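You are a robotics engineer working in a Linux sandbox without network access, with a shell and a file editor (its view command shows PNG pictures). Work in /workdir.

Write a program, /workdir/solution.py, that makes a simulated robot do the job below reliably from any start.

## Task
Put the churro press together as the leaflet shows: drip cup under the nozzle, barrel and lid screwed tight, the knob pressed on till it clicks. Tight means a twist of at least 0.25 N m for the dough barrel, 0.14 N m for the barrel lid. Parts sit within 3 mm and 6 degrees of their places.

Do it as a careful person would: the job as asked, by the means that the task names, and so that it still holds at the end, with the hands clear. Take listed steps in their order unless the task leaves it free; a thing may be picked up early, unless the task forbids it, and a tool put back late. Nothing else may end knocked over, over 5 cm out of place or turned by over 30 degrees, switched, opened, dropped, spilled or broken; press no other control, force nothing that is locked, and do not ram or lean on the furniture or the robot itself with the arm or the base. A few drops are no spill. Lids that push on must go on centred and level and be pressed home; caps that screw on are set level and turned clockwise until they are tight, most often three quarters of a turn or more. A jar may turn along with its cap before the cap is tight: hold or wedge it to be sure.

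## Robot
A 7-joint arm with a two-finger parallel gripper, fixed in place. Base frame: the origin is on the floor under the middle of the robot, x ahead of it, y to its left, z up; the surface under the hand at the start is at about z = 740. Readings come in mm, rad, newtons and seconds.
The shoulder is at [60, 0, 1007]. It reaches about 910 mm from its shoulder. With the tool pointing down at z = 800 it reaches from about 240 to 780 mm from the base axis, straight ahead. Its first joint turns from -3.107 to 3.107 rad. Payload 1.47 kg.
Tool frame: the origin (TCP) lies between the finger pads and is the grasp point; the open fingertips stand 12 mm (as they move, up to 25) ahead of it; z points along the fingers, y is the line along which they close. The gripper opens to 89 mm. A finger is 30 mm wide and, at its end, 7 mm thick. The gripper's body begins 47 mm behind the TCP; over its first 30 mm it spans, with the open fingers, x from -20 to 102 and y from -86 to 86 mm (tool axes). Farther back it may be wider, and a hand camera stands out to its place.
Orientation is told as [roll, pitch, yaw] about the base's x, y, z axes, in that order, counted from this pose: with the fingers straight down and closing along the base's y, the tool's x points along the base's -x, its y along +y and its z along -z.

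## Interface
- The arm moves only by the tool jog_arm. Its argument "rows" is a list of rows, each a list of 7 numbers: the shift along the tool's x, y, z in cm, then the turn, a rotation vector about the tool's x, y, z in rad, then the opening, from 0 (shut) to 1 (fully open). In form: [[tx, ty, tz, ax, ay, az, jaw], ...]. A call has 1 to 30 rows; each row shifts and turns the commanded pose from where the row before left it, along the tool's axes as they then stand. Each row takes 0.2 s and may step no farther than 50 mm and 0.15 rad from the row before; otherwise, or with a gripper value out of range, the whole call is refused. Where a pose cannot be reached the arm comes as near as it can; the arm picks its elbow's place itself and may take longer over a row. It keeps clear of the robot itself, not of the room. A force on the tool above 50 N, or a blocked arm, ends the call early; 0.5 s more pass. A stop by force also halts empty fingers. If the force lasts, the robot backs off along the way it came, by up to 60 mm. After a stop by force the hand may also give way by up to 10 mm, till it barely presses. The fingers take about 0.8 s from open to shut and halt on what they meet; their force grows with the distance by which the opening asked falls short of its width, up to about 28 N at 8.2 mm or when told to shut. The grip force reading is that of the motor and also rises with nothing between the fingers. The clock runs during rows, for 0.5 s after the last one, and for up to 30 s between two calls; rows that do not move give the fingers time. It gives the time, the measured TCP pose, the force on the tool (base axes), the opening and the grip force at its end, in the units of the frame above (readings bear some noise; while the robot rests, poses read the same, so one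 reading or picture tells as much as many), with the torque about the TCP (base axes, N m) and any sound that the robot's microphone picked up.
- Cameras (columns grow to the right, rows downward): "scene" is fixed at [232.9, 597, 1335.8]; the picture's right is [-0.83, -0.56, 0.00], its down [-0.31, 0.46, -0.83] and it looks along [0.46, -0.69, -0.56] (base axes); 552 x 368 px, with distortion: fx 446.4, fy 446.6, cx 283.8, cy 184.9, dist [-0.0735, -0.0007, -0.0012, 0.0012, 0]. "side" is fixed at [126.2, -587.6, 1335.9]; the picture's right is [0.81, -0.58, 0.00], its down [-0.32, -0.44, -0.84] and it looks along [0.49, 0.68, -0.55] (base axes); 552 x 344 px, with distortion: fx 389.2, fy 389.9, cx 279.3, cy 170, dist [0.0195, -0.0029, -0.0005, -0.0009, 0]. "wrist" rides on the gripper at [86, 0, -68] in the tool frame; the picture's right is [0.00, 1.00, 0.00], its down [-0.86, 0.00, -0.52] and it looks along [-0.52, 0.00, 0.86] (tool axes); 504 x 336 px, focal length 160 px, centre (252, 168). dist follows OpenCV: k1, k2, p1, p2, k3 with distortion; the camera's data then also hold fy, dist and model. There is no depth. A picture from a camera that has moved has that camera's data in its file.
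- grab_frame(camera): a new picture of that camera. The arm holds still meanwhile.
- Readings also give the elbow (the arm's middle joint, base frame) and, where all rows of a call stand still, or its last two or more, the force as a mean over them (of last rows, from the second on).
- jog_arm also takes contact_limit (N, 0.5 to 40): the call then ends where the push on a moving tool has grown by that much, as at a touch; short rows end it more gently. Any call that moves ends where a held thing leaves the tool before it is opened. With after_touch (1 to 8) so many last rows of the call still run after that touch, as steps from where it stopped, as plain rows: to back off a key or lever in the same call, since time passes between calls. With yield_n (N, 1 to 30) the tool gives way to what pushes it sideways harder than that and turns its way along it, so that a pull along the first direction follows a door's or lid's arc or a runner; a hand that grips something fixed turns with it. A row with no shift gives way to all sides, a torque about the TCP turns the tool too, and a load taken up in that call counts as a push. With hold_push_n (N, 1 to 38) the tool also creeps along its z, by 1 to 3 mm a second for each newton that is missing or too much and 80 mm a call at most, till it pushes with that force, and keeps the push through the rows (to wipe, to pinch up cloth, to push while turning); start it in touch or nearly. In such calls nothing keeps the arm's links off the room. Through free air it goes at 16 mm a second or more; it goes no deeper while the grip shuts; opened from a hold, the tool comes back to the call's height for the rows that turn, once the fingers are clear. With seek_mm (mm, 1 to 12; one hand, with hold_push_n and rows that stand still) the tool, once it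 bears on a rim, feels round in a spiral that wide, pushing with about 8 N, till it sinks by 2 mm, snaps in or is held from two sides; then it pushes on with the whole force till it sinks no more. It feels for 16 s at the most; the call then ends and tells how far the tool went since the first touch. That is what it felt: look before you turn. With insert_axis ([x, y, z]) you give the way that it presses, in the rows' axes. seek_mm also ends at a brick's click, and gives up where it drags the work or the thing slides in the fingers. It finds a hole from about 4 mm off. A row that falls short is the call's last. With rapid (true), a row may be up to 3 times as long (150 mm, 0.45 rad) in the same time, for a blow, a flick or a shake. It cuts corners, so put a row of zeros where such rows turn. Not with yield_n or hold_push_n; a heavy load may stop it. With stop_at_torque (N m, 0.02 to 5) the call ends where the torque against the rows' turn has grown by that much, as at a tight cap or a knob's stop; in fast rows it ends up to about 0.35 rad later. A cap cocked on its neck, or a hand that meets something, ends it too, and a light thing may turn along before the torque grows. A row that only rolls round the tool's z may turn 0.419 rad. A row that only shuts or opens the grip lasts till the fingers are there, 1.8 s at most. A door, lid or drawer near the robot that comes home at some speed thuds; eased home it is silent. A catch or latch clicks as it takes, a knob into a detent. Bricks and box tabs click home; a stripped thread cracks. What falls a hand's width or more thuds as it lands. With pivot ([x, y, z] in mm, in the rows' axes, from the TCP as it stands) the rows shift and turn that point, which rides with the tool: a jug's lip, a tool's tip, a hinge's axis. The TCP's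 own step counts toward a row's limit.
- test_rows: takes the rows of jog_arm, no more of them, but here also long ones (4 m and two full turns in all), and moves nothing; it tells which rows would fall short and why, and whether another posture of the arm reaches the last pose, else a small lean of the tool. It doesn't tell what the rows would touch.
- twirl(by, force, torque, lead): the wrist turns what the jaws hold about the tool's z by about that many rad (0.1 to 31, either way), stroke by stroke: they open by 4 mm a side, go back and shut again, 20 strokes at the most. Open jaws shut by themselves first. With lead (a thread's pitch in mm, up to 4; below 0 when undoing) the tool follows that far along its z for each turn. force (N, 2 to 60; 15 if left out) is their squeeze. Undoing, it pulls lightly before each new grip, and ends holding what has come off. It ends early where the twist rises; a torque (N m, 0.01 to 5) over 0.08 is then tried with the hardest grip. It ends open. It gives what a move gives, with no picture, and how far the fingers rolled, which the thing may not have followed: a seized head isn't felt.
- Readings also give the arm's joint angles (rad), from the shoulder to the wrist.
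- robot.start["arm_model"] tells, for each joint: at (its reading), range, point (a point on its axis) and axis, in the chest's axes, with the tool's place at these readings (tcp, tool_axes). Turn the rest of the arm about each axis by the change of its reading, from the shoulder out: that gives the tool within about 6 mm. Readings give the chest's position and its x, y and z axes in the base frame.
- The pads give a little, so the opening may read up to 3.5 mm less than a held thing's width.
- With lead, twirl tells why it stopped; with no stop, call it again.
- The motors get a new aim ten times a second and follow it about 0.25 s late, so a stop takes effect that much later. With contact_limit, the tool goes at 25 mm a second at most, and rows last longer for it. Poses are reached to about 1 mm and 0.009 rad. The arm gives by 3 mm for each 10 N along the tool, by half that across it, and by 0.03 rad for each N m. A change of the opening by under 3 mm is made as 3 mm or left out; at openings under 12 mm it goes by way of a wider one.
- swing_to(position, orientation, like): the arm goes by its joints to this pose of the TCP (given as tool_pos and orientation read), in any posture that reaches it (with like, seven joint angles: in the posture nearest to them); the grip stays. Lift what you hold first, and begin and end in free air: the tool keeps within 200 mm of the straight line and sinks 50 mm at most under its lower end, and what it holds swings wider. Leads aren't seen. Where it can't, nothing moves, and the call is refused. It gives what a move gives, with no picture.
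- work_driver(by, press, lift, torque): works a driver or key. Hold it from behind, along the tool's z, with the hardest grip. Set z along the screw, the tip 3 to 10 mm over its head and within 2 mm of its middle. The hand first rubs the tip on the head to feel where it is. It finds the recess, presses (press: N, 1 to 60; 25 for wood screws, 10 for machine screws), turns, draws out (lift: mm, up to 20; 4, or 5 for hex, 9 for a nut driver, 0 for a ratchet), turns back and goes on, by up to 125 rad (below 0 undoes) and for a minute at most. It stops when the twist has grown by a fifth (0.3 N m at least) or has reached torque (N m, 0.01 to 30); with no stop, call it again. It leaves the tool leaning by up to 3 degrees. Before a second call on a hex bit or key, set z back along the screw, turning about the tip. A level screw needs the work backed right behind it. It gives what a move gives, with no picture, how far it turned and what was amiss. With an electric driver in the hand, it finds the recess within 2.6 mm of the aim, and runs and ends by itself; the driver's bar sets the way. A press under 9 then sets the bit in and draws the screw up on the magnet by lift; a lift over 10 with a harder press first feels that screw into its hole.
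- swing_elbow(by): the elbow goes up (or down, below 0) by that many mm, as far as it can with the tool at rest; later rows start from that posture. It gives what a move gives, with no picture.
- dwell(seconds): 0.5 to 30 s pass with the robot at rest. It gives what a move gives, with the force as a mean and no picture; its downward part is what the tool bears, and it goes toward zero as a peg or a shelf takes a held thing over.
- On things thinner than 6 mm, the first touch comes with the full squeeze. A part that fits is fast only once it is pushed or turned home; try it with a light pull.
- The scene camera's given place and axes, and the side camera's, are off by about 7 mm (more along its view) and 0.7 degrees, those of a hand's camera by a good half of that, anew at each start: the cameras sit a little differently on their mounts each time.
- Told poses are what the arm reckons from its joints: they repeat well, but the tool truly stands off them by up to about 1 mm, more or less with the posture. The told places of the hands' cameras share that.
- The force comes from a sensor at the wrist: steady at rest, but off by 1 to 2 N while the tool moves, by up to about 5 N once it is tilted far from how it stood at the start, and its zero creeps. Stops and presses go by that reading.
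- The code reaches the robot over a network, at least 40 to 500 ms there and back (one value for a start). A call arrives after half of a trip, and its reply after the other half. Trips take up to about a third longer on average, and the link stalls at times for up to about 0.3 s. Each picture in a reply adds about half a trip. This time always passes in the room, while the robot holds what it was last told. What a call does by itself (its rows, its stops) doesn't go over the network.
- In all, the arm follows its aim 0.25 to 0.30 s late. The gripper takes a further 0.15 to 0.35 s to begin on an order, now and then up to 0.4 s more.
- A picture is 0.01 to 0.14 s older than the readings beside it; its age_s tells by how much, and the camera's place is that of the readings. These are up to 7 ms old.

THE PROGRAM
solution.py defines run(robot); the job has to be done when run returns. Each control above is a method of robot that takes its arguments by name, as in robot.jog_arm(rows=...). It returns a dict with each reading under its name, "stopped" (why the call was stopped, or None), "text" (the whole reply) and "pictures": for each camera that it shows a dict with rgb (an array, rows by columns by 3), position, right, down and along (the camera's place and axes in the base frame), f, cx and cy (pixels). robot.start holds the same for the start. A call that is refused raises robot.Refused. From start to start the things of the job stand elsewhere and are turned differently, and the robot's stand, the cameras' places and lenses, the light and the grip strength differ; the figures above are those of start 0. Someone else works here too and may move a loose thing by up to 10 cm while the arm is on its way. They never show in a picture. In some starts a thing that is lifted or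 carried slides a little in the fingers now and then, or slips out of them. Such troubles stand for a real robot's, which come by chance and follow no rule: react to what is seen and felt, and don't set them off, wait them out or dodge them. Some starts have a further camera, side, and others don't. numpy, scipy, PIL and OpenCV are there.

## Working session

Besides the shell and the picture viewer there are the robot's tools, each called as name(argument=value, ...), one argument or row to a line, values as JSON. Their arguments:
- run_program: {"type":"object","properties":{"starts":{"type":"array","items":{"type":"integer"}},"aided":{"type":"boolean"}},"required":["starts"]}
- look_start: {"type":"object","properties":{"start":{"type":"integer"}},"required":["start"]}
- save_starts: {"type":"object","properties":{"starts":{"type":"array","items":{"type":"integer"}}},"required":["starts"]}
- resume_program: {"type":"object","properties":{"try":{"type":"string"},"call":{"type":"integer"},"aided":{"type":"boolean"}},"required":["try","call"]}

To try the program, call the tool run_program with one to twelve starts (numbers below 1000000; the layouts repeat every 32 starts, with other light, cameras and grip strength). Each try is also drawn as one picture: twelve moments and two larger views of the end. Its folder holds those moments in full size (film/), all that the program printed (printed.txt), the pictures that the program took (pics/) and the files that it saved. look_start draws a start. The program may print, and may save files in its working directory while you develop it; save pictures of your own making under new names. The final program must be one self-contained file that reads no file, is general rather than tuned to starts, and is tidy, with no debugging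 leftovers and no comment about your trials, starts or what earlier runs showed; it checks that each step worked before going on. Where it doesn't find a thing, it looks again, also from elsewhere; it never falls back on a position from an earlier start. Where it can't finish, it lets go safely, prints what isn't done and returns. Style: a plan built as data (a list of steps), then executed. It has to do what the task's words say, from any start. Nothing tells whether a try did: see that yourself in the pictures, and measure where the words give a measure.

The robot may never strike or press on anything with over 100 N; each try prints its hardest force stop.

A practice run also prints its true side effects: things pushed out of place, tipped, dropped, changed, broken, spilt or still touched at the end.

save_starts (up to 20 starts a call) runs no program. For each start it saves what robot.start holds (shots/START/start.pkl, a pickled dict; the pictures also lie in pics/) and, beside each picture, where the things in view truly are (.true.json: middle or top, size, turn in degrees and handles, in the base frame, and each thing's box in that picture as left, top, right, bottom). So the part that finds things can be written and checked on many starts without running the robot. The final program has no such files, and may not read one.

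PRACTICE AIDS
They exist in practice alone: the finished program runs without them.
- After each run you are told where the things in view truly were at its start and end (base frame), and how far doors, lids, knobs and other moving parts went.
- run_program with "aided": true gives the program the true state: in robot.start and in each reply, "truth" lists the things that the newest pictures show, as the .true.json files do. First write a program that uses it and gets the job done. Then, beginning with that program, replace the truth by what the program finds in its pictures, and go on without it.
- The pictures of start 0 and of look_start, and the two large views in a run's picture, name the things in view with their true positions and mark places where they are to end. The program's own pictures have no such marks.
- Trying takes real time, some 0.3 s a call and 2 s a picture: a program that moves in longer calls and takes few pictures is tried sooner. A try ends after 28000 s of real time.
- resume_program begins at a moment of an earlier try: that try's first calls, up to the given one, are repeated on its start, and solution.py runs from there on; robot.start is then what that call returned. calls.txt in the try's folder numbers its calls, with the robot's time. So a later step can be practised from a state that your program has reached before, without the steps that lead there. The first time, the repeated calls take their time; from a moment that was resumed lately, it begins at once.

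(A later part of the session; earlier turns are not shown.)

View /workdir/dev/m_scene.png

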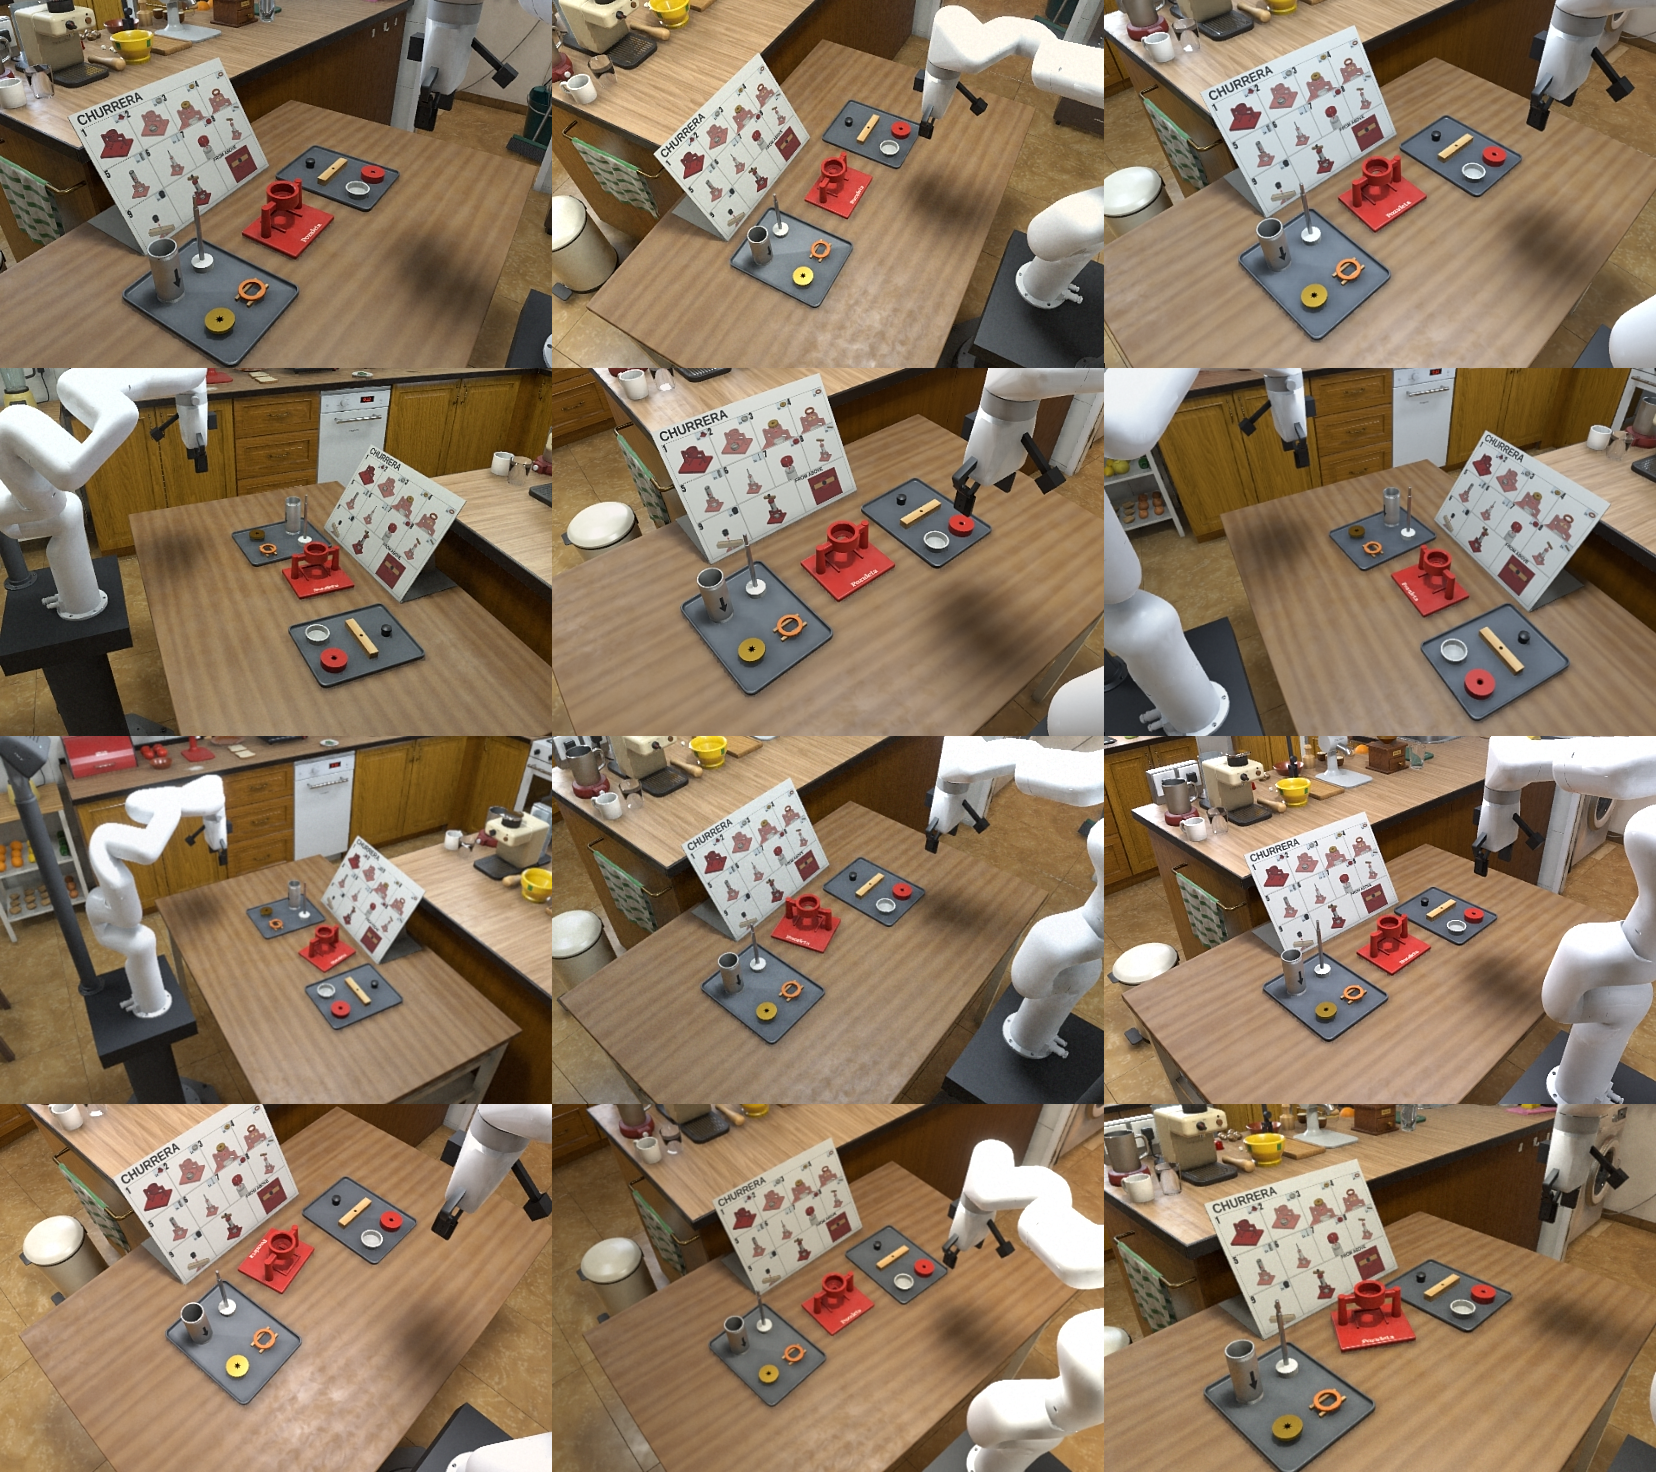

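```bash
cd /workdir; cat > dev/base.py <<'E'
import numpy as np, cv2, pickle
from scipy.spatial.transform import Rotation as Rot
R0=np.diag([-1.,1,-1])
def ori(o): return Rot.from_euler('xyz',o).as_matrix()@R0
class Arm:
    def __init__(s,robot):
        s.r=robot; s.last=robot.start; s.p=np.array(s.last['tool_pos'],float); s.R=ori(s.last['orientation']); s.jaw=min(1,s.last['opening']/88.7)
        s.shots=[]
    def rows(s,p,R,jaw,step=45,turn=0.14):
        p=np.array(p,float); rv=Rot.from_matrix(s.R.T@R).as_rotvec()
        n=max(1,int(np.ceil(max(np.linalg.norm(p-s.p)/step,np.linalg.norm(rv)/turn))))
        Rc=s.R.copy(); out=[]
        for i in range(n):
            out.append([*(Rc.T@(p-s.p)/n/10),*(rv/n),jaw]); Rc=Rc@Rot.from_rotvec(rv/n).as_matrix()
        return [[float(x) for x in r] for r in out]
    def go(s,p,o=None,jaw=None,step=45,turn=0.14,**kw):
        R=s.R if o is None else (ori(o) if np.ndim(o)==1 else o)
        jaw=s.jaw if jaw is None else jaw
        rows=s.rows(p,R,jaw,step,turn)
        for i in range(0,len(rows),30):
            r=s.r.jog_arm(rows=rows[i:i+30],**kw)
            if r['stopped']: break
        s.last=r; s.jaw=jaw
        if r['stopped']:
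            s.p=np.array(r['tool_pos'],float); s.R=ori(r['orientation'])
        else:
            s.p=np.array(p,float); s.R=R
        print('go',np.round(p,1),'->',r['tool_pos'],r['orientation'],'F',r['wrist_force'],'open',r['opening'],r['finger_force'],r['stopped'],list(r['pictures']))
        return r
    def snap(s,cam='wrist'):
        r=s.r.grab_frame(camera=cam); s.shots.append({k:v for k,v in r.items()}); return r
    def dump(s): pickle.dump(s.shots,open('shots.pkl','wb'))
E
cat dev/base.py > solution.py; cat >> solution.py <<'E'
def run(robot):
    a=Arm(robot)
    r=a.go([560,-30,1020],[0,0,0]); print(r['text']); r=a.snap(); print(r['text'], r.keys())
    for y in (-140,-30,80):
        a.go([740,y,1010],[0,-0.45,0]); a.snap()
    for y in (80,-30,-140):
        a.go([740,y,930],[0,-0.45,0]); a.snap()
    a.go([700,-30,1000],[0,0,0])
    a.go([660,-30,880],[0,0,0]); a.snap()
    a.go([560,-30,860],[0,0,0]); a.snap()
    a.go([500,-30,800],[0,-0.6,0]); a.snap()
    a.go([500,-30,900],[0,0,0])
    a.go([585,210,900],[0,0,0]); a.snap()
    a.go([585,210,810],[0,0,0]); a.snap()
    a.go([600,210,810],[0,-0.6,0]); a.snap()
    a.go([600,210,960],[0,0,0])
    a.go([705,210,960],[0,0,0]); a.snap()
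    a.go([600,-270,960],[0,0,0])
    a.go([570,-270,810],[0,0,0]); a.snap()
    a.go([690,-270,810],[0,0,0]); a.snap()
    a.snap('scene'); a.snap('side')
    a.dump()
E
```

```text
(no output)
```

run_program(
  starts=[0],
  aided=true,
)

```text
start 0: the program ran to its end; ended at 36 s after 38 calls; force stops 0; side effects: none; picture: runs/003_start0/film.png
truly, at the start (base frame, mm): press stand middle [635.0, -30.0, 787.0], turned -90.0 degrees; drip cup middle [570.0, -225.0, 753.0], turned -90.0 degrees; star nozzle middle [585.0, 255.0, 753.0], turned -90.0 degrees; sealing ring middle [585.0, 168.0, 755.0], turned -90.0 degrees; plunger middle [705.0, 165.0, 827.0], turned -90.0 degrees; cross handle middle [660.0, -270.0, 753.0], turned -90.0 degrees; dough barrel middle [705.0, 250.0, 799.0], turned -90.0 degrees; barrel lid middle [570.0, -312.0, 753.0], turned -90.0 degrees; top knob middle [727.0, -270.0, 756.0], turned -90.0 degrees; grey spares tray middle [645.0, -270.0, 746.0], turned -90.0 degrees
truly, at the end (base frame, mm): press stand middle [635.0, -30.0, 787.0], turned -90.0 degrees; drip cup middle [570.0, -225.0, 753.0], turned -90.0 degrees; star nozzle middle [585.0, 255.0, 753.0], turned -90.0 degrees; sealing ring middle [585.0, 168.0, 755.0], turned -90.0 degrees; plunger middle [705.0, 165.0, 827.0], turned -90.0 degrees; cross handle middle [660.0, -270.0, 753.0], turned -90.0 degrees; dough barrel middle [705.0, 250.0, 799.0], turned -90.0 degrees; barrel lid middle [570.0, -312.0, 753.0], turned -90.0 degrees; top knob middle [727.0, -270.0, 756.0], turned -90.0 degrees; grey spares tray middle [645.0, -270.0, 746.0], turned -90.0 degrees; churro press leaflet middle [915.0, -4.0, 873.0], turned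 -90.0 degrees
[]
t: 1.4
tool_pos: [560.1, -29.9, 1020.2]
orientation: [0.0, 0.005, 0.0]
wrist_force: [0.0, 0.1, -0.1]
moment: [-0.02, 0.0, 0.01]
opening: 88.7
finger_force: 0.0
joint angles: [-1.969, -0.784, 1.435, 1.737, 0.773, 1.552, 2.532]
elbow: [186.1, 166.1, 1219.1]
joints allow a turn about the tool's z of: [0.698, -6.109]
chest position: [-0.0, -0.0, 1007.0]
chest axes: [[1.0, 0.0, 0.0], [0.0, 1.0, 0.0], [0.0, 0.0, 1.0]]
taken dict_keys(['stopped', 'text', 'taken', 'truth', 'pictures'])
go [ 740 -140 1010] -> [740.3, -138.8, 1010.0] [0.0, -0.443, 0.002] F [0.2, 0.9, -0.2] open 88.7 0.0 None []
go [ 740  -30 1010] -> [739.7, -30.8, 1010.1] [0.002, -0.448, -0.002] F [0.0, 0.3, -0.3] open 88.7 0.1 None []
go [ 740   80 1010] -> [740.1, 80.2, 1010.2] [0.002, -0.448, 0.0] F [0.0, 0.3, -0.5] open 88.7 0.0 None []
go [740  80 930] -> [740.5, 80.5, 930.4] [0.002, -0.448, 0.0] F [0.0, 0.1, -0.2] open 88.7 0.0 None []
go [740 -30 930] -> [740.2, -29.0, 929.3] [0.002, -0.448, 0.0] F [-0.2, 0.3, -0.2] open 88.7 0.0 None []
go [ 740 -140  930] -> [739.6, -139.2, 929.8] [0.002, -0.448, -0.002] F [0.2, 0.1, -0.2] open 88.7 0.1 None []
go [ 700  -30 1000] -> [699.9, -30.0, 999.7] [0.002, 0.0, 0.0] F [0.1, 0.3, -0.6] open 88.7 0.1 None []
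go [660 -30 880] -> [660.2, -29.0, 880.8] [0.002, 0.0, 0.0] F [0.0, 0.3, -0.1] open 88.7 0.1 None []
go [560 -30 860] -> [560.2, -29.7, 860.2] [0.001, -0.004, 0.0] F [-0.2, 0.1, 0.3] open 88.7 0.0 None []
go [500 -30 800] -> [500.4, -29.7, 800.4] [0.002, -0.6, -0.005] F [0.0, 0.0, -0.2] open 88.7 0.0 None []
go [500 -30 900] -> [500.4, -29.8, 900.5] [-0.002, -0.002, -0.002] F [0.3, 0.3, -0.6] open 88.7 0.0 None []
go [585 210 900] -> [586.3, 211.0, 900.8] [-0.004, -0.002, -0.002] F [0.2, 0.2, 0.0] open 88.7 0.1 None []
go [585 210 810] -> [585.7, 210.3, 810.1] [0.0, -0.002, 0.0] F [0.3, 0.6, 0.0] open 88.7 0.0 None []
go [600 210 810] -> [600.8, 209.8, 810.9] [0.004, -0.604, 0.0] F [-0.4, 0.1, 0.0] open 88.7 0.1 None []
go [600 210 960] -> [600.5, 210.0, 960.8] [-0.002, -0.003, -0.002] F [0.0, 0.3, 0.0] open 88.7 0.1 None []
go [705 210 960] -> [696.8, 210.0, 959.7] [0.004, -0.002, 0.0] F [0.0, 0.0, 0.1] open 88.7 0.1 None []
go [ 600 -270  960] -> [593.0, -269.1, 959.8] [0.007, -0.003, 0.002] F [0.1, 0.4, 0.0] open 88.7 0.1 None []
go [ 570 -270  810] -> [563.3, -269.8, 809.5] [0.003, -0.005, 0.0] F [0.2, -0.4, -0.4] open 88.7 0.2 None []
go [ 690 -270  810] -> [682.3, -269.6, 809.1] [0.0, -0.002, 0.0] F [0.1, 0.2, -0.1] open 88.7 0.0 None []
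```

```bash
cd /workdir; ls -R runs/003_start0 | head -80; cat runs/003_start0/calls.txt; head -5 runs/003_start0/printed.txt; python3 -c "
import pickle
S=pickle.load(open('runs/003_start0/shots.pkl','rb'))
for k,v in S[0].items(): print(k, v if k!='pictures' else {c:{a:b for a,b in p.items() if a!='rgb'} for c,p in v.items()})
"
```

```text
runs/003_start0:
calls.txt
film
film.png
pics
printed.txt
shots.pkl
solution.py

runs/003_start0/film:
00_0s.png
01_5s.png
02_5s.png
03_11s.png
04_17s.png
05_23s.png
06_23s.png
07_29s.png
08_36s.png
09_36s.png
10_36s.png
11_36s.png

runs/003_start0/pics:
000_scene.json
000_scene.png
000_side.json
000_side.png
000_wrist.json
000_wrist.png
002_wrist.json
002_wrist.png
004_wrist.json
004_wrist.png
007_wrist.json
007_wrist.png
009_wrist.json
009_wrist.png
011_wrist.json
011_wrist.png
014_wrist.json
014_wrist.png
016_wrist.json
016_wrist.png
020_wrist.json
020_wrist.png
022_wrist.json
022_wrist.png
024_wrist.json
024_wrist.png
028_wrist.json
028_wrist.png
030_wrist.json
030_wrist.png
032_wrist.json
032_wrist.png
036_wrist.json
036_wrist.png
039_wrist.json
039_wrist.png
042_wrist.json
042_wrist.png
043_scene.json
043_scene.png
044_side.json
044_side.png
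1 1.4 s jog_arm
2 1.5 s grab_frame
3 3.1 s jog_arm
4 3.2 s grab_frame
5 5.3 s jog_arm
6 5.3 s grab_frame
7 6.7 s jog_arm
8 6.8 s grab_frame
9 8.7 s jog_arm
10 8.7 s grab_frame
11 10.8 s jog_arm
12 10.8 s grab_frame
13 12.2 s jog_arm
14 12.3 s grab_frame
15 14.6 s jog_arm
16 16.6 s jog_arm
17 16.7 s grab_frame
18 17.9 s jog_arm
19 18.0 s grab_frame
20 19.6 s jog_arm
21 19.7 s grab_frame
22 21.4 s jog_arm
23 23.2 s jog_arm
24 23.2 s grab_frame
25 24.5 s jog_arm
26 24.5 s grab_frame
27 26.2 s jog_arm
28 26.2 s grab_frame
29 27.9 s jog_arm
30 29.4 s jog_arm
31 29.5 s grab_frame
32 32.3 s jog_arm
33 33.7 s jog_arm
34 33.8 s grab_frame
35 35.8 s jog_arm
36 35.9 s grab_frame
37 36.0 s grab_frame
38 36.1 s grab_frame
go [ 560  -30 1020] -> [560.1, -29.9, 1020.2] [0.0, 0.005, 0.0] F [0.0, 0.1, -0.1] open 88.7 0.0 None []
t: 1.4
tool_pos: [560.1, -29.9, 1020.2]
orientation: [0.0, 0.005, 0.0]
wrist_force: [0.0, 0.1, -0.1]
stopped None
text taken
taken 
truth [{'name': 'press stand', 'centre': [635.0, -30.0, 787.0], 'size': [160.0, 135.0, 94.0], 'yaw': -90.0, 'tilt': 0, 'foot_top_z': [740.0, 834.0]}, {'name': 'drip cup', 'centre': [570.0, -225.0, 753.0], 'size': [56.0, 56.0, 18.0], 'yaw': -90.0, 'tilt': 0, 'foot_top_z': [744.0, 762.0]}, {'name': 'star nozzle', 'centre': [585.0, 255.0, 753.0], 'size': [49.0, 49.0, 18.0], 'yaw': -90.0, 'tilt': 0, 'foot_top_z': [744.0, 762.0]}, {'name': 'sealing ring', 'centre': [585.0, 168.0, 755.0], 'size': [49.0, 49.0, 6.0], 'yaw': -90.0, 'tilt': 0, 'foot_top_z': [752.0, 758.0]}, {'name': 'plunger', 'centre': [705.0, 165.0, 827.0], 'size': [41.0, 41.0, 166.0], 'yaw': -90.0, 'tilt': 0, 'foot_top_z': [744.0, 910.0]}, {'name': 'cross handle', 'centre': [660.0, -270.0, 753.0], 'size': [120.0, 22.0, 18.0], 'yaw': -90.0, 'tilt': 0, 'foot_top_z': [744.0, 762.0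]}, {'name': 'dough barrel', 'centre': [705.0, 250.0, 799.0], 'size': [49.0, 49.0, 110.0], 'yaw': -90.0, 'tilt': 0, 'foot_top_z': [744.0, 854.0]}, {'name': 'barrel lid', 'centre': [570.0, -312.0, 753.0], 'size': [58.0, 58.0, 19.0], 'yaw': -90.0, 'tilt': 0, 'foot_top_z': [744.0, 763.0]}, {'name': 'top knob', 'centre': [727.0, -270.0, 756.0], 'size': [26.0, 26.0, 24.0], 'yaw': -90.0, 'tilt': 0, 'foot_top_z': [744.0, 768.0]}, {'name': 'grey parts tray', 'centre': [645.0, 210.0, 746.0], 'size': [200.0, 260.0, 13.0], 'yaw': -90.0, 'tilt': 0, 'foot_top_z': [740.0, 753.0]}, {'name': 'grey spares tray', 'centre': [645.0, -270.0, 746.0], 'size': [200.0, 260.0, 13.0], 'yaw': -90.0, 'tilt': 0, 'foot_top_z': [740.0, 753.0]}, {'name': 'churro press leaflet', 'centre': [915.0, -4.0, 873.0], 'size': [420.0, 193.0, 265.0], 'yaw': -90.0, 'tilt': 0, 'foot_top_z': [740.0, 1005.0]}]
pictures {'wrist': {'position': array([ 474. ,  -29.6, 1087.7]), 'right': array([3.e-04, 1.e+00, 2.e-03]), 'down': array([ 0.8581, -0.0013,  0.5136]), 'along': array([ 0.5136,  0.0016, -0.8581]), 'f': 160.0, 'cx': 252.0, 'cy': 168.0, 'age_s': 0.023}}
```

```bash
cd /workdir; cat > dev/mont.py <<'E'
import sys,cv2,numpy as np
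out=sys.argv[1]; sc=float(sys.argv[2]); nc=int(sys.argv[3]); fs=sys.argv[4:]
ims=[cv2.imread(f) for f in fs]
h,w=ims[0].shape[:2]
ims=[cv2.resize(i,(int(w*sc),int(h*sc)),interpolation=cv2.INTER_CUBIC) for i in ims]
for i,f in zip(ims,fs): cv2.putText(i,f[-22:],(3,14),0,0.5,(0,255,255),1)
while len(ims)%nc: ims.append(np.zeros_like(ims[0]))
cv2.imwrite(out,np.vstack([np.hstack(ims[i:i+nc]) for i in range(0,len(ims),nc)]))
E
P=runs/003_start0/pics; python3 dev/mont.py dev/a.png 2 2 $P/004_wrist.png $P/007_wrist.png $P/009_wrist.png $P/011_wrist.png $P/014_wrist.png $P/016_wrist.png;  python3 dev/mont.py dev/b.png 2 2 $P/020_wrist.png $P/022_wrist.png $P/024_wrist.png $P/028_wrist.png $P/030_wrist.png $P/032_wrist.png; python3 dev/mont.py dev/c.png 2 2 $P/036_wrist.png $P/039_wrist.png $P/042_wrist.png $P/002_wrist.png
```

```text
(no output)
```

View /workdir/dev/a.png

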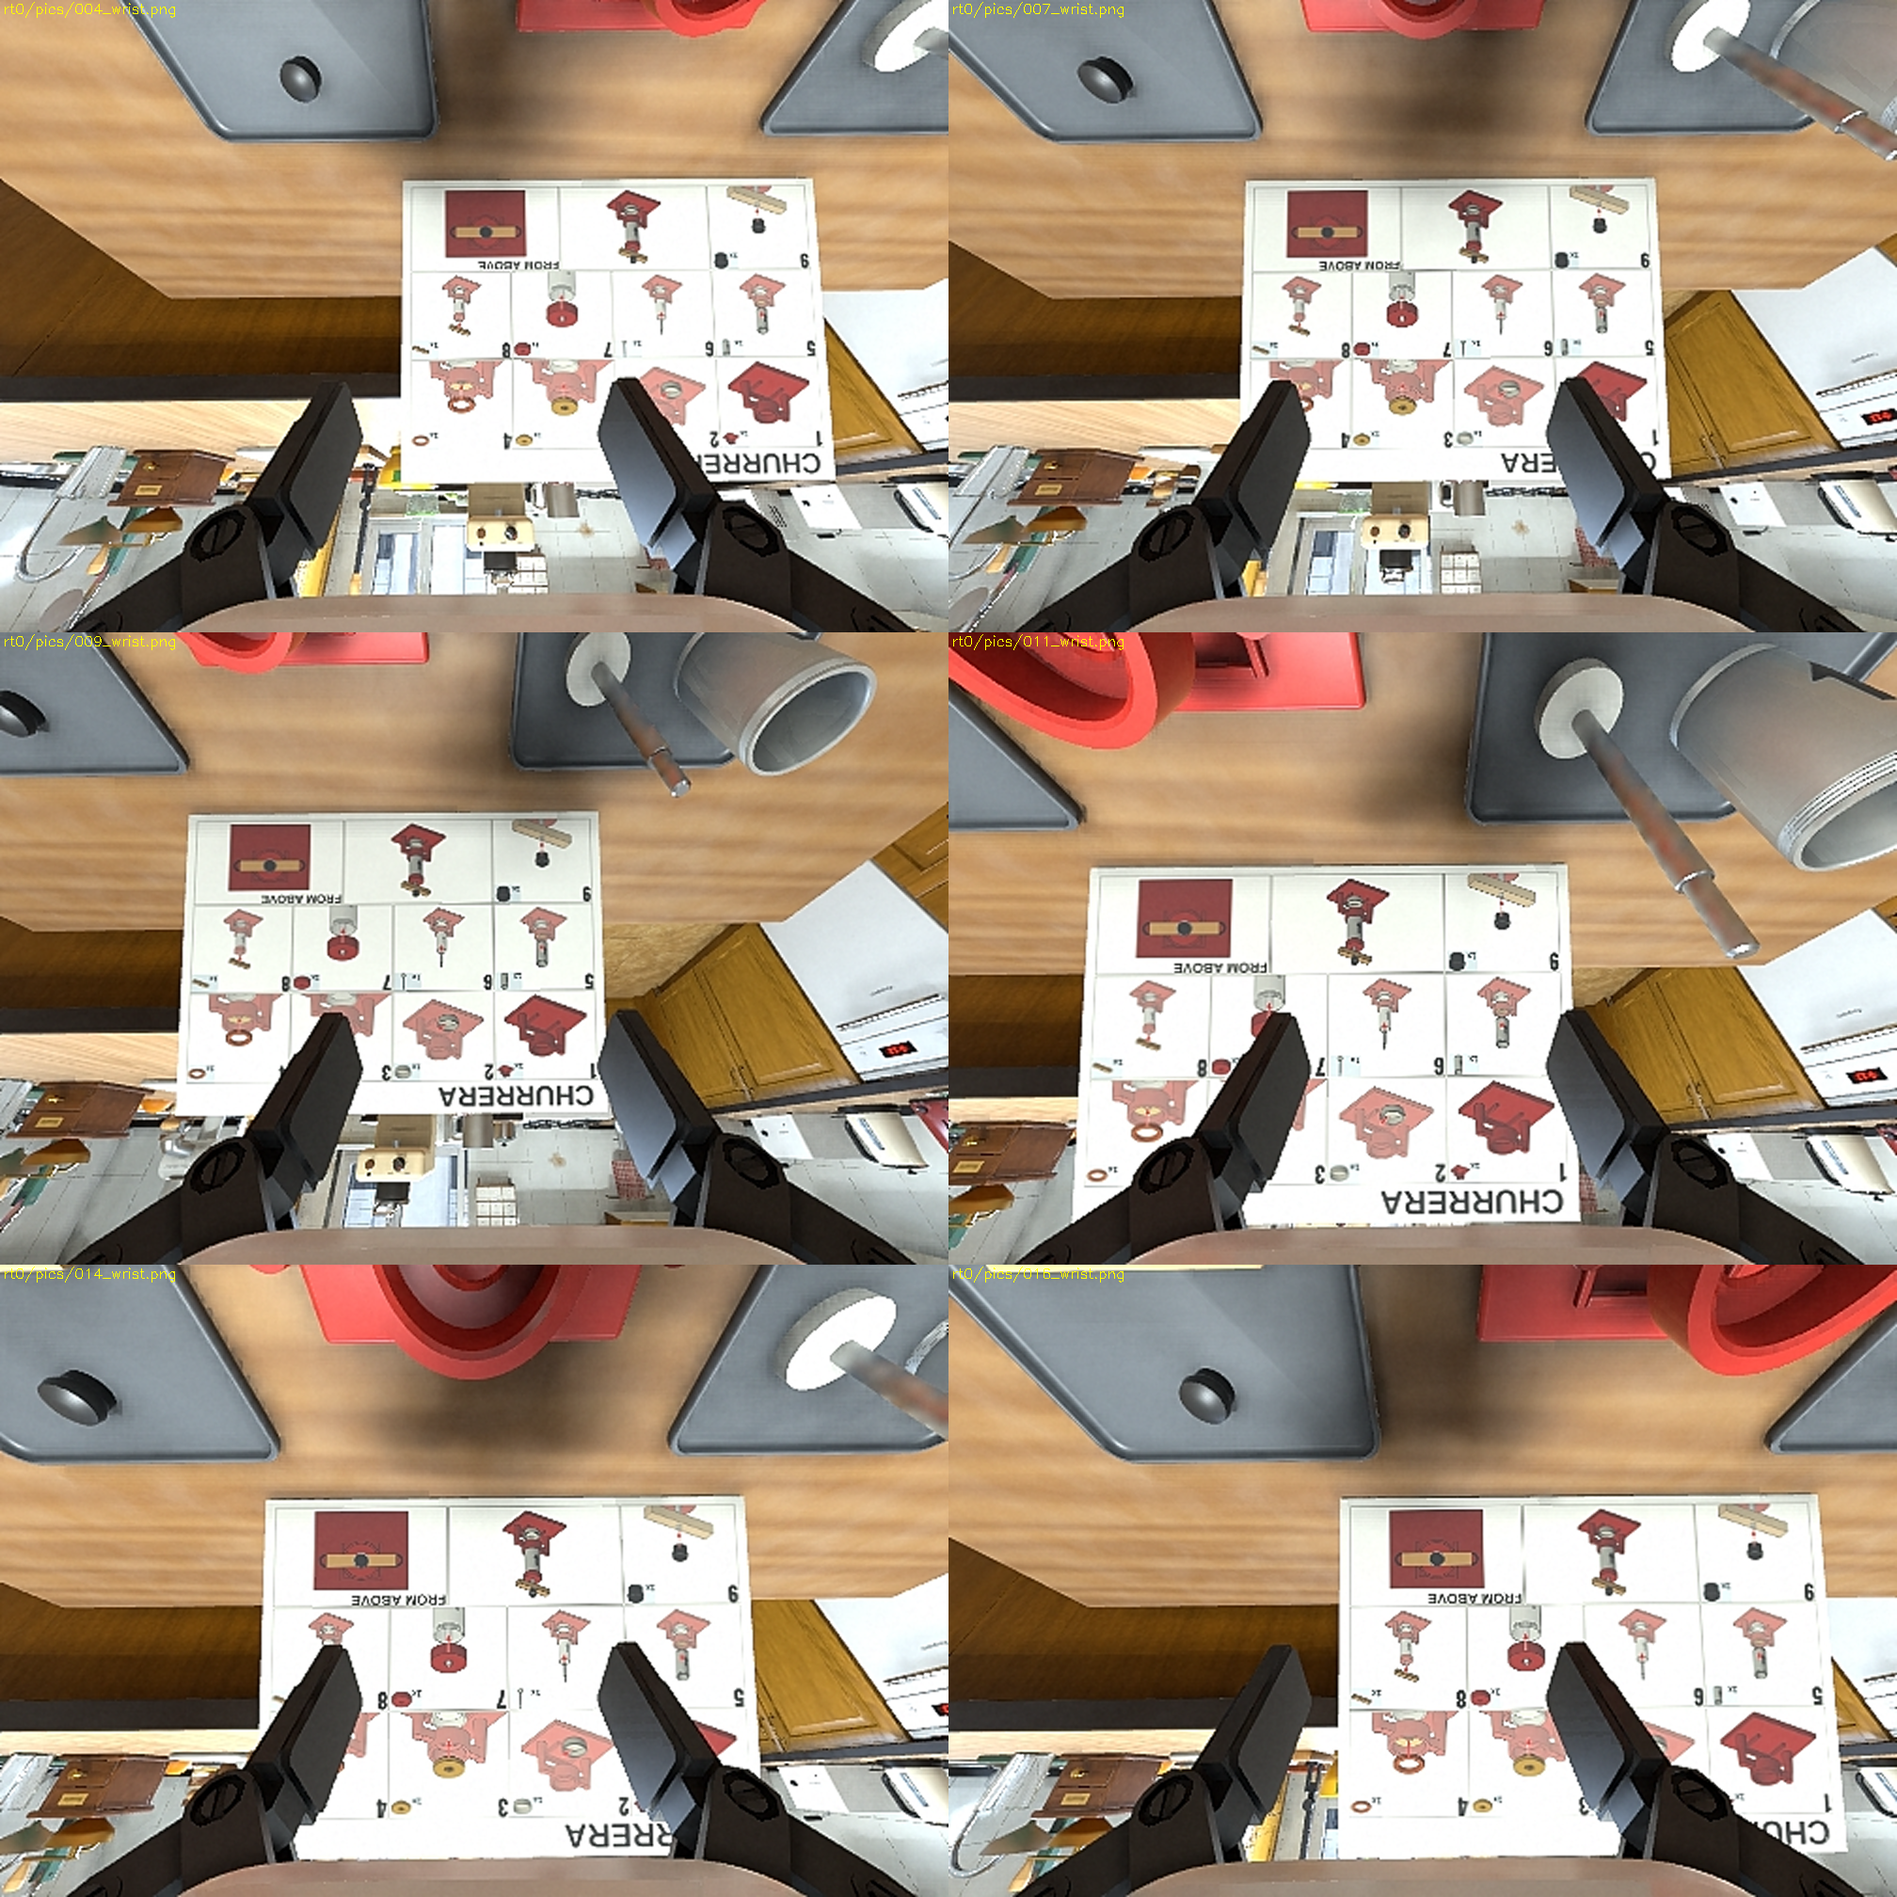

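View /workdir/dev/b.png

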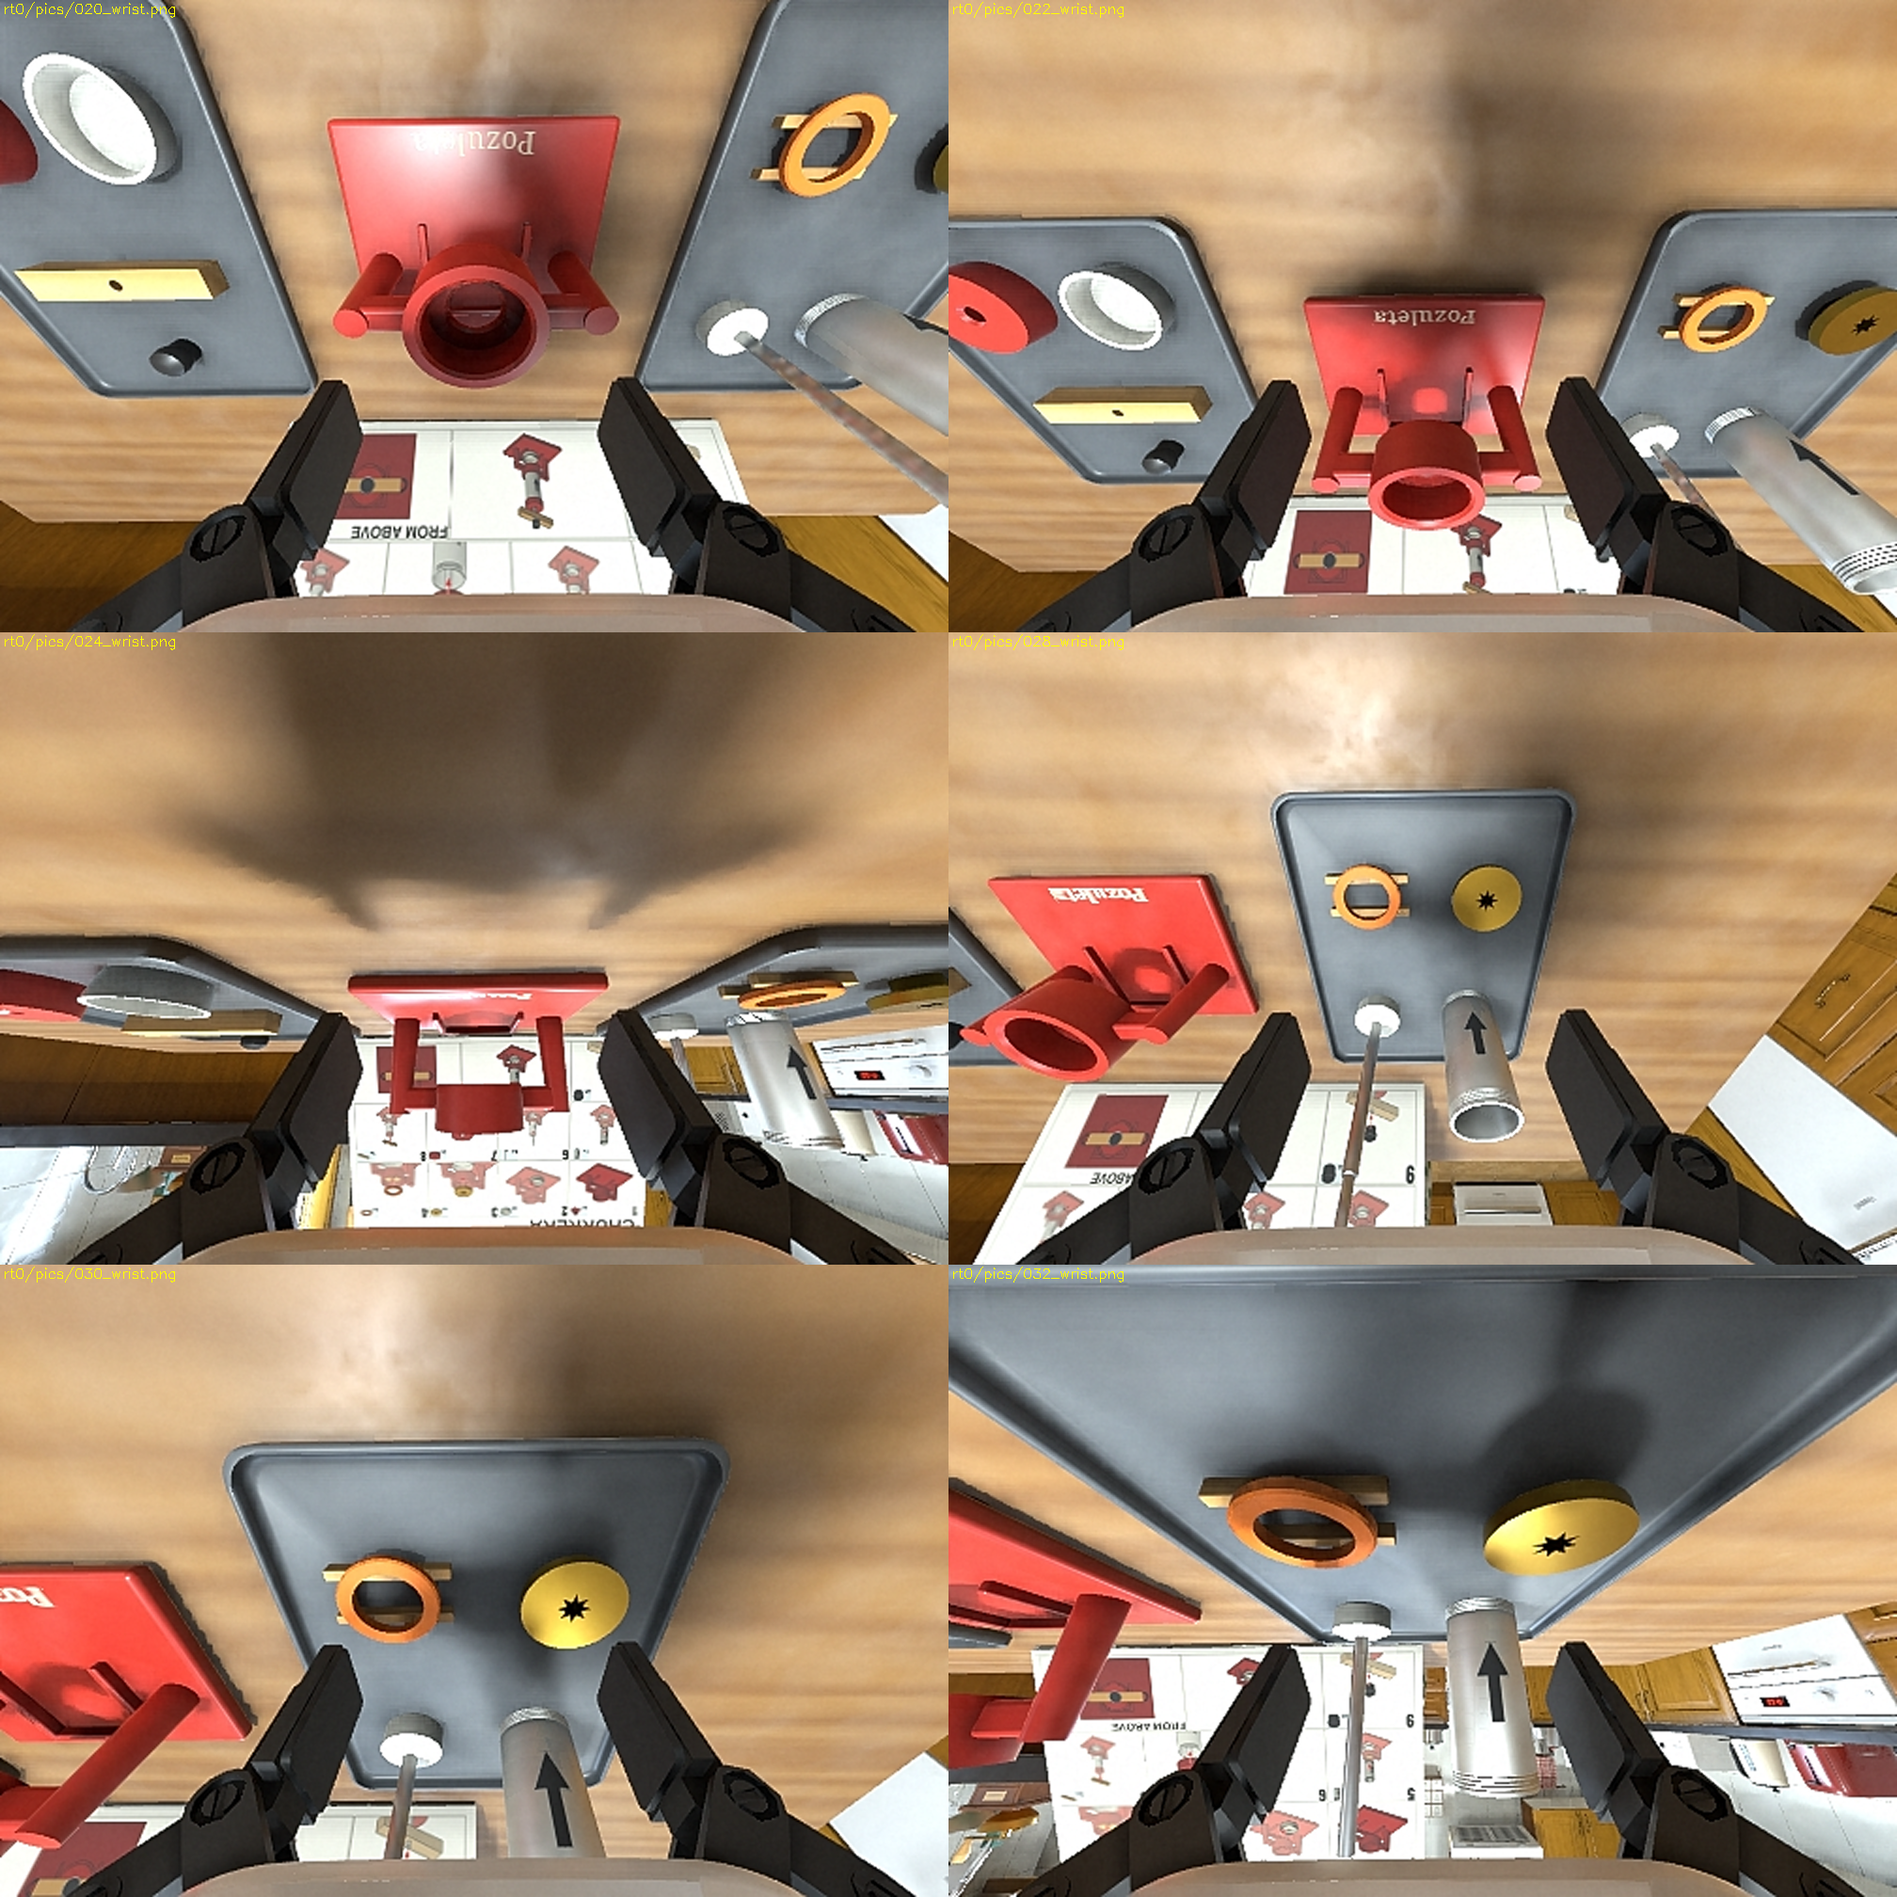

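View /workdir/dev/c.png

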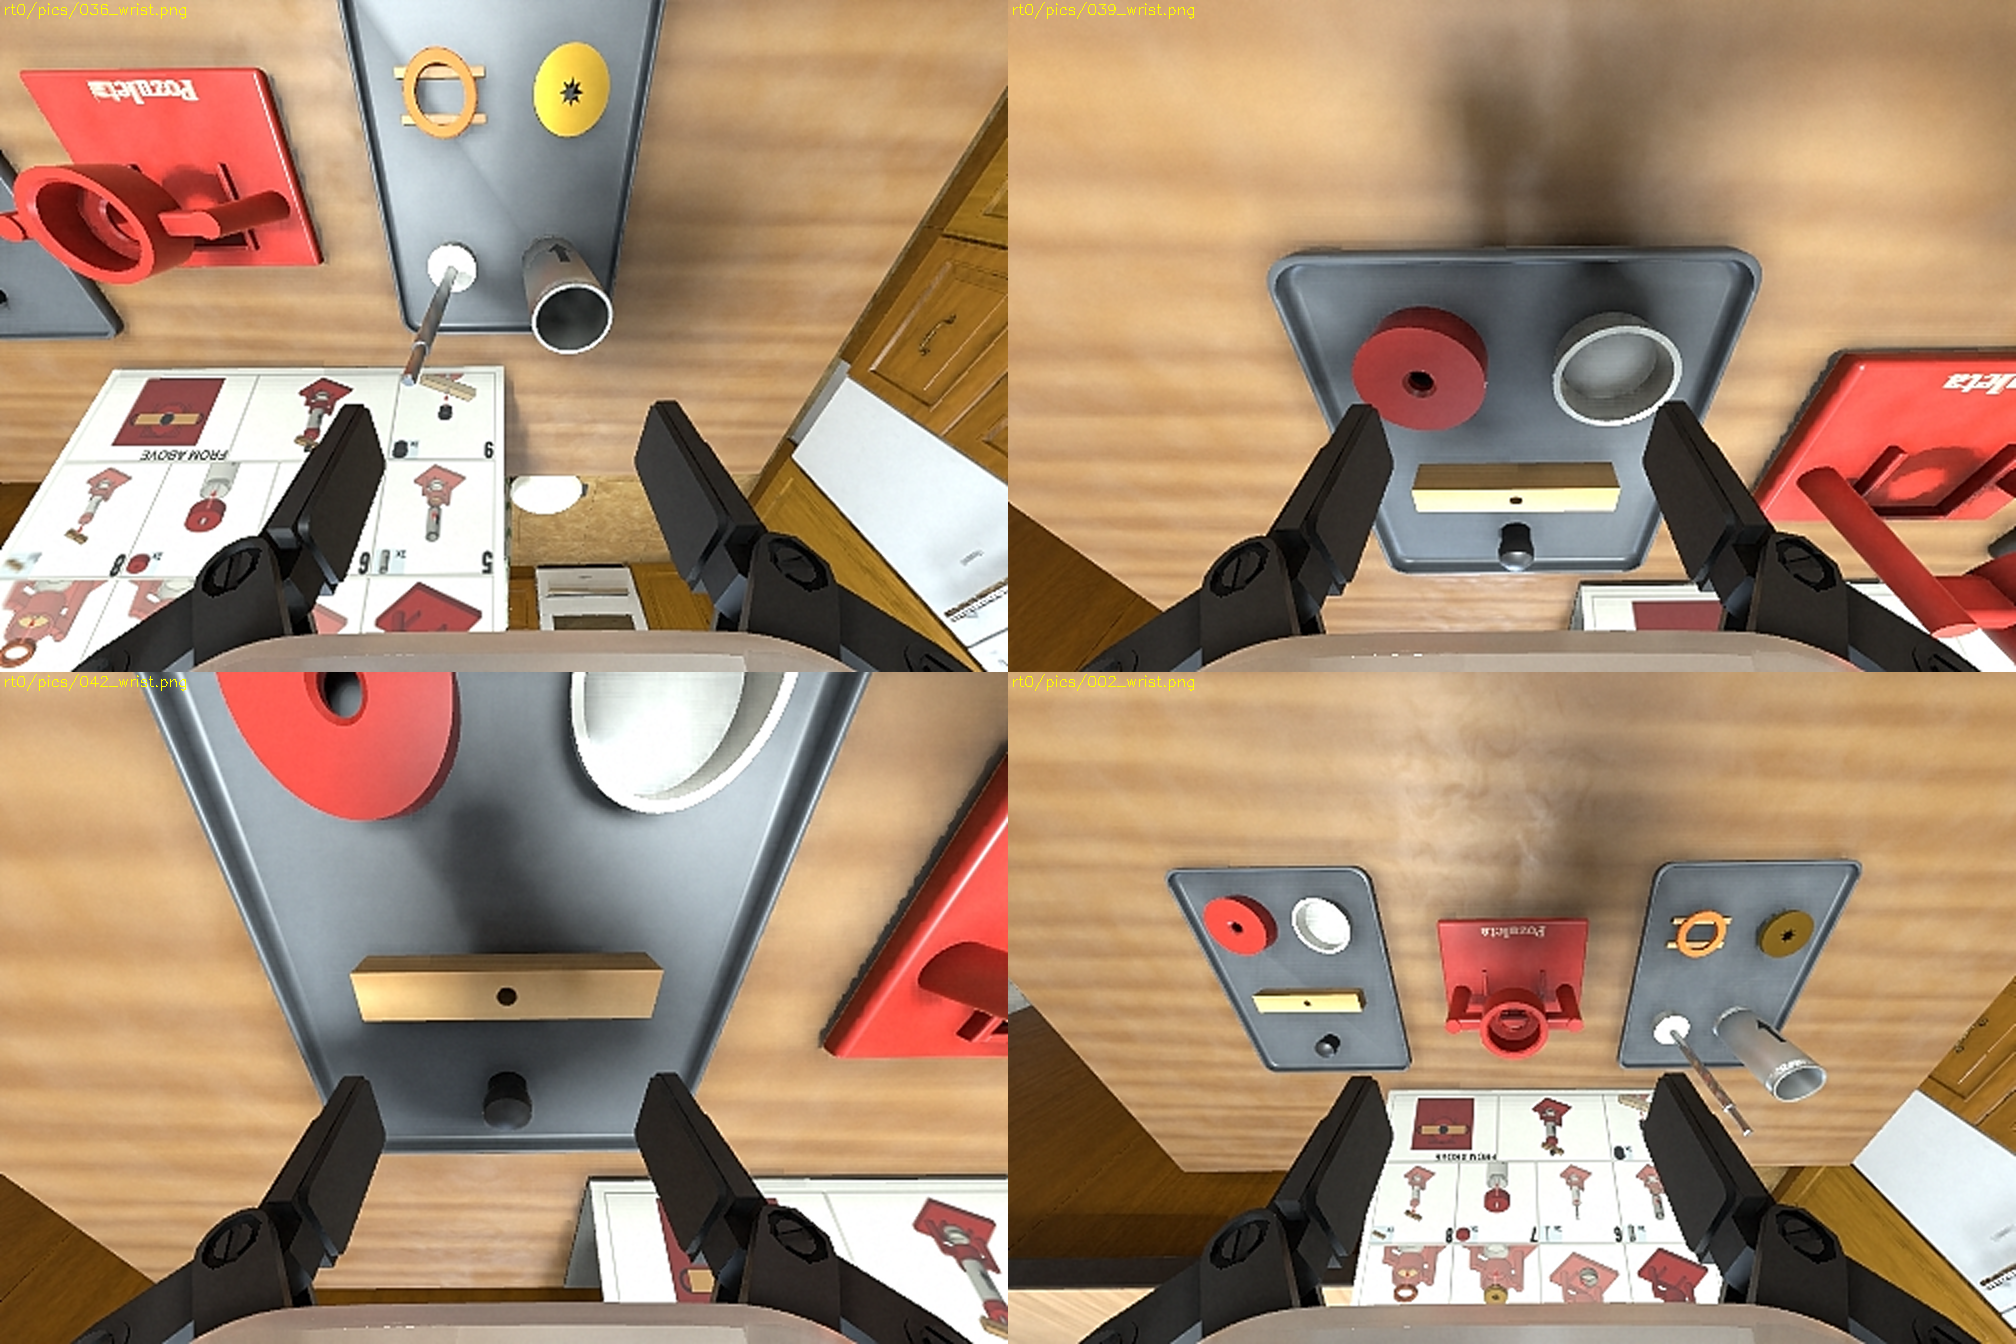

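```bash
cd /workdir; cat dev/base.py > solution.py; cat >> solution.py <<'E'
def run(robot):
    a=Arm(robot)
    a.go([600,-30,1020],[0,0,0])
    # leaflet
    for y in (-110,0,110):
        a.go([850,y,960],[0,-0.9,0]) if y==-110 else a.go([850,y,960]); a.snap()
    for y in (110,0,-110):
        a.go([815,y,880],[0,-0.6,0]); a.snap()
        a.go([800,y,960],[0,-0.6,0])
    a.go([700,-30,960],[0,0,0])
    a.go([740,-30,880],[0,0,0]); a.snap()
    a.go([700,-30,865],[0,0,0]); a.snap()
    a.go([670,-30,862],[0,0,0]); a.snap()
    a.go([580,-30,862],[0,0,0])
    a.go([610,-30,790],[0,-0.3,0]); a.snap()
    a.go([600,-30,775],[0,-0.9,0]); a.snap()
    a.go([600,-30,870],[0,0,0])
    a.go([670,-30,870],[0,0,1.57]); a.snap()
    a.go([670,-30,870],[0,0,0]);
    a.go([670,-30,870],[0,0,-1.57]); a.snap()
    a.dump()
E
```

```text
(no output)
```

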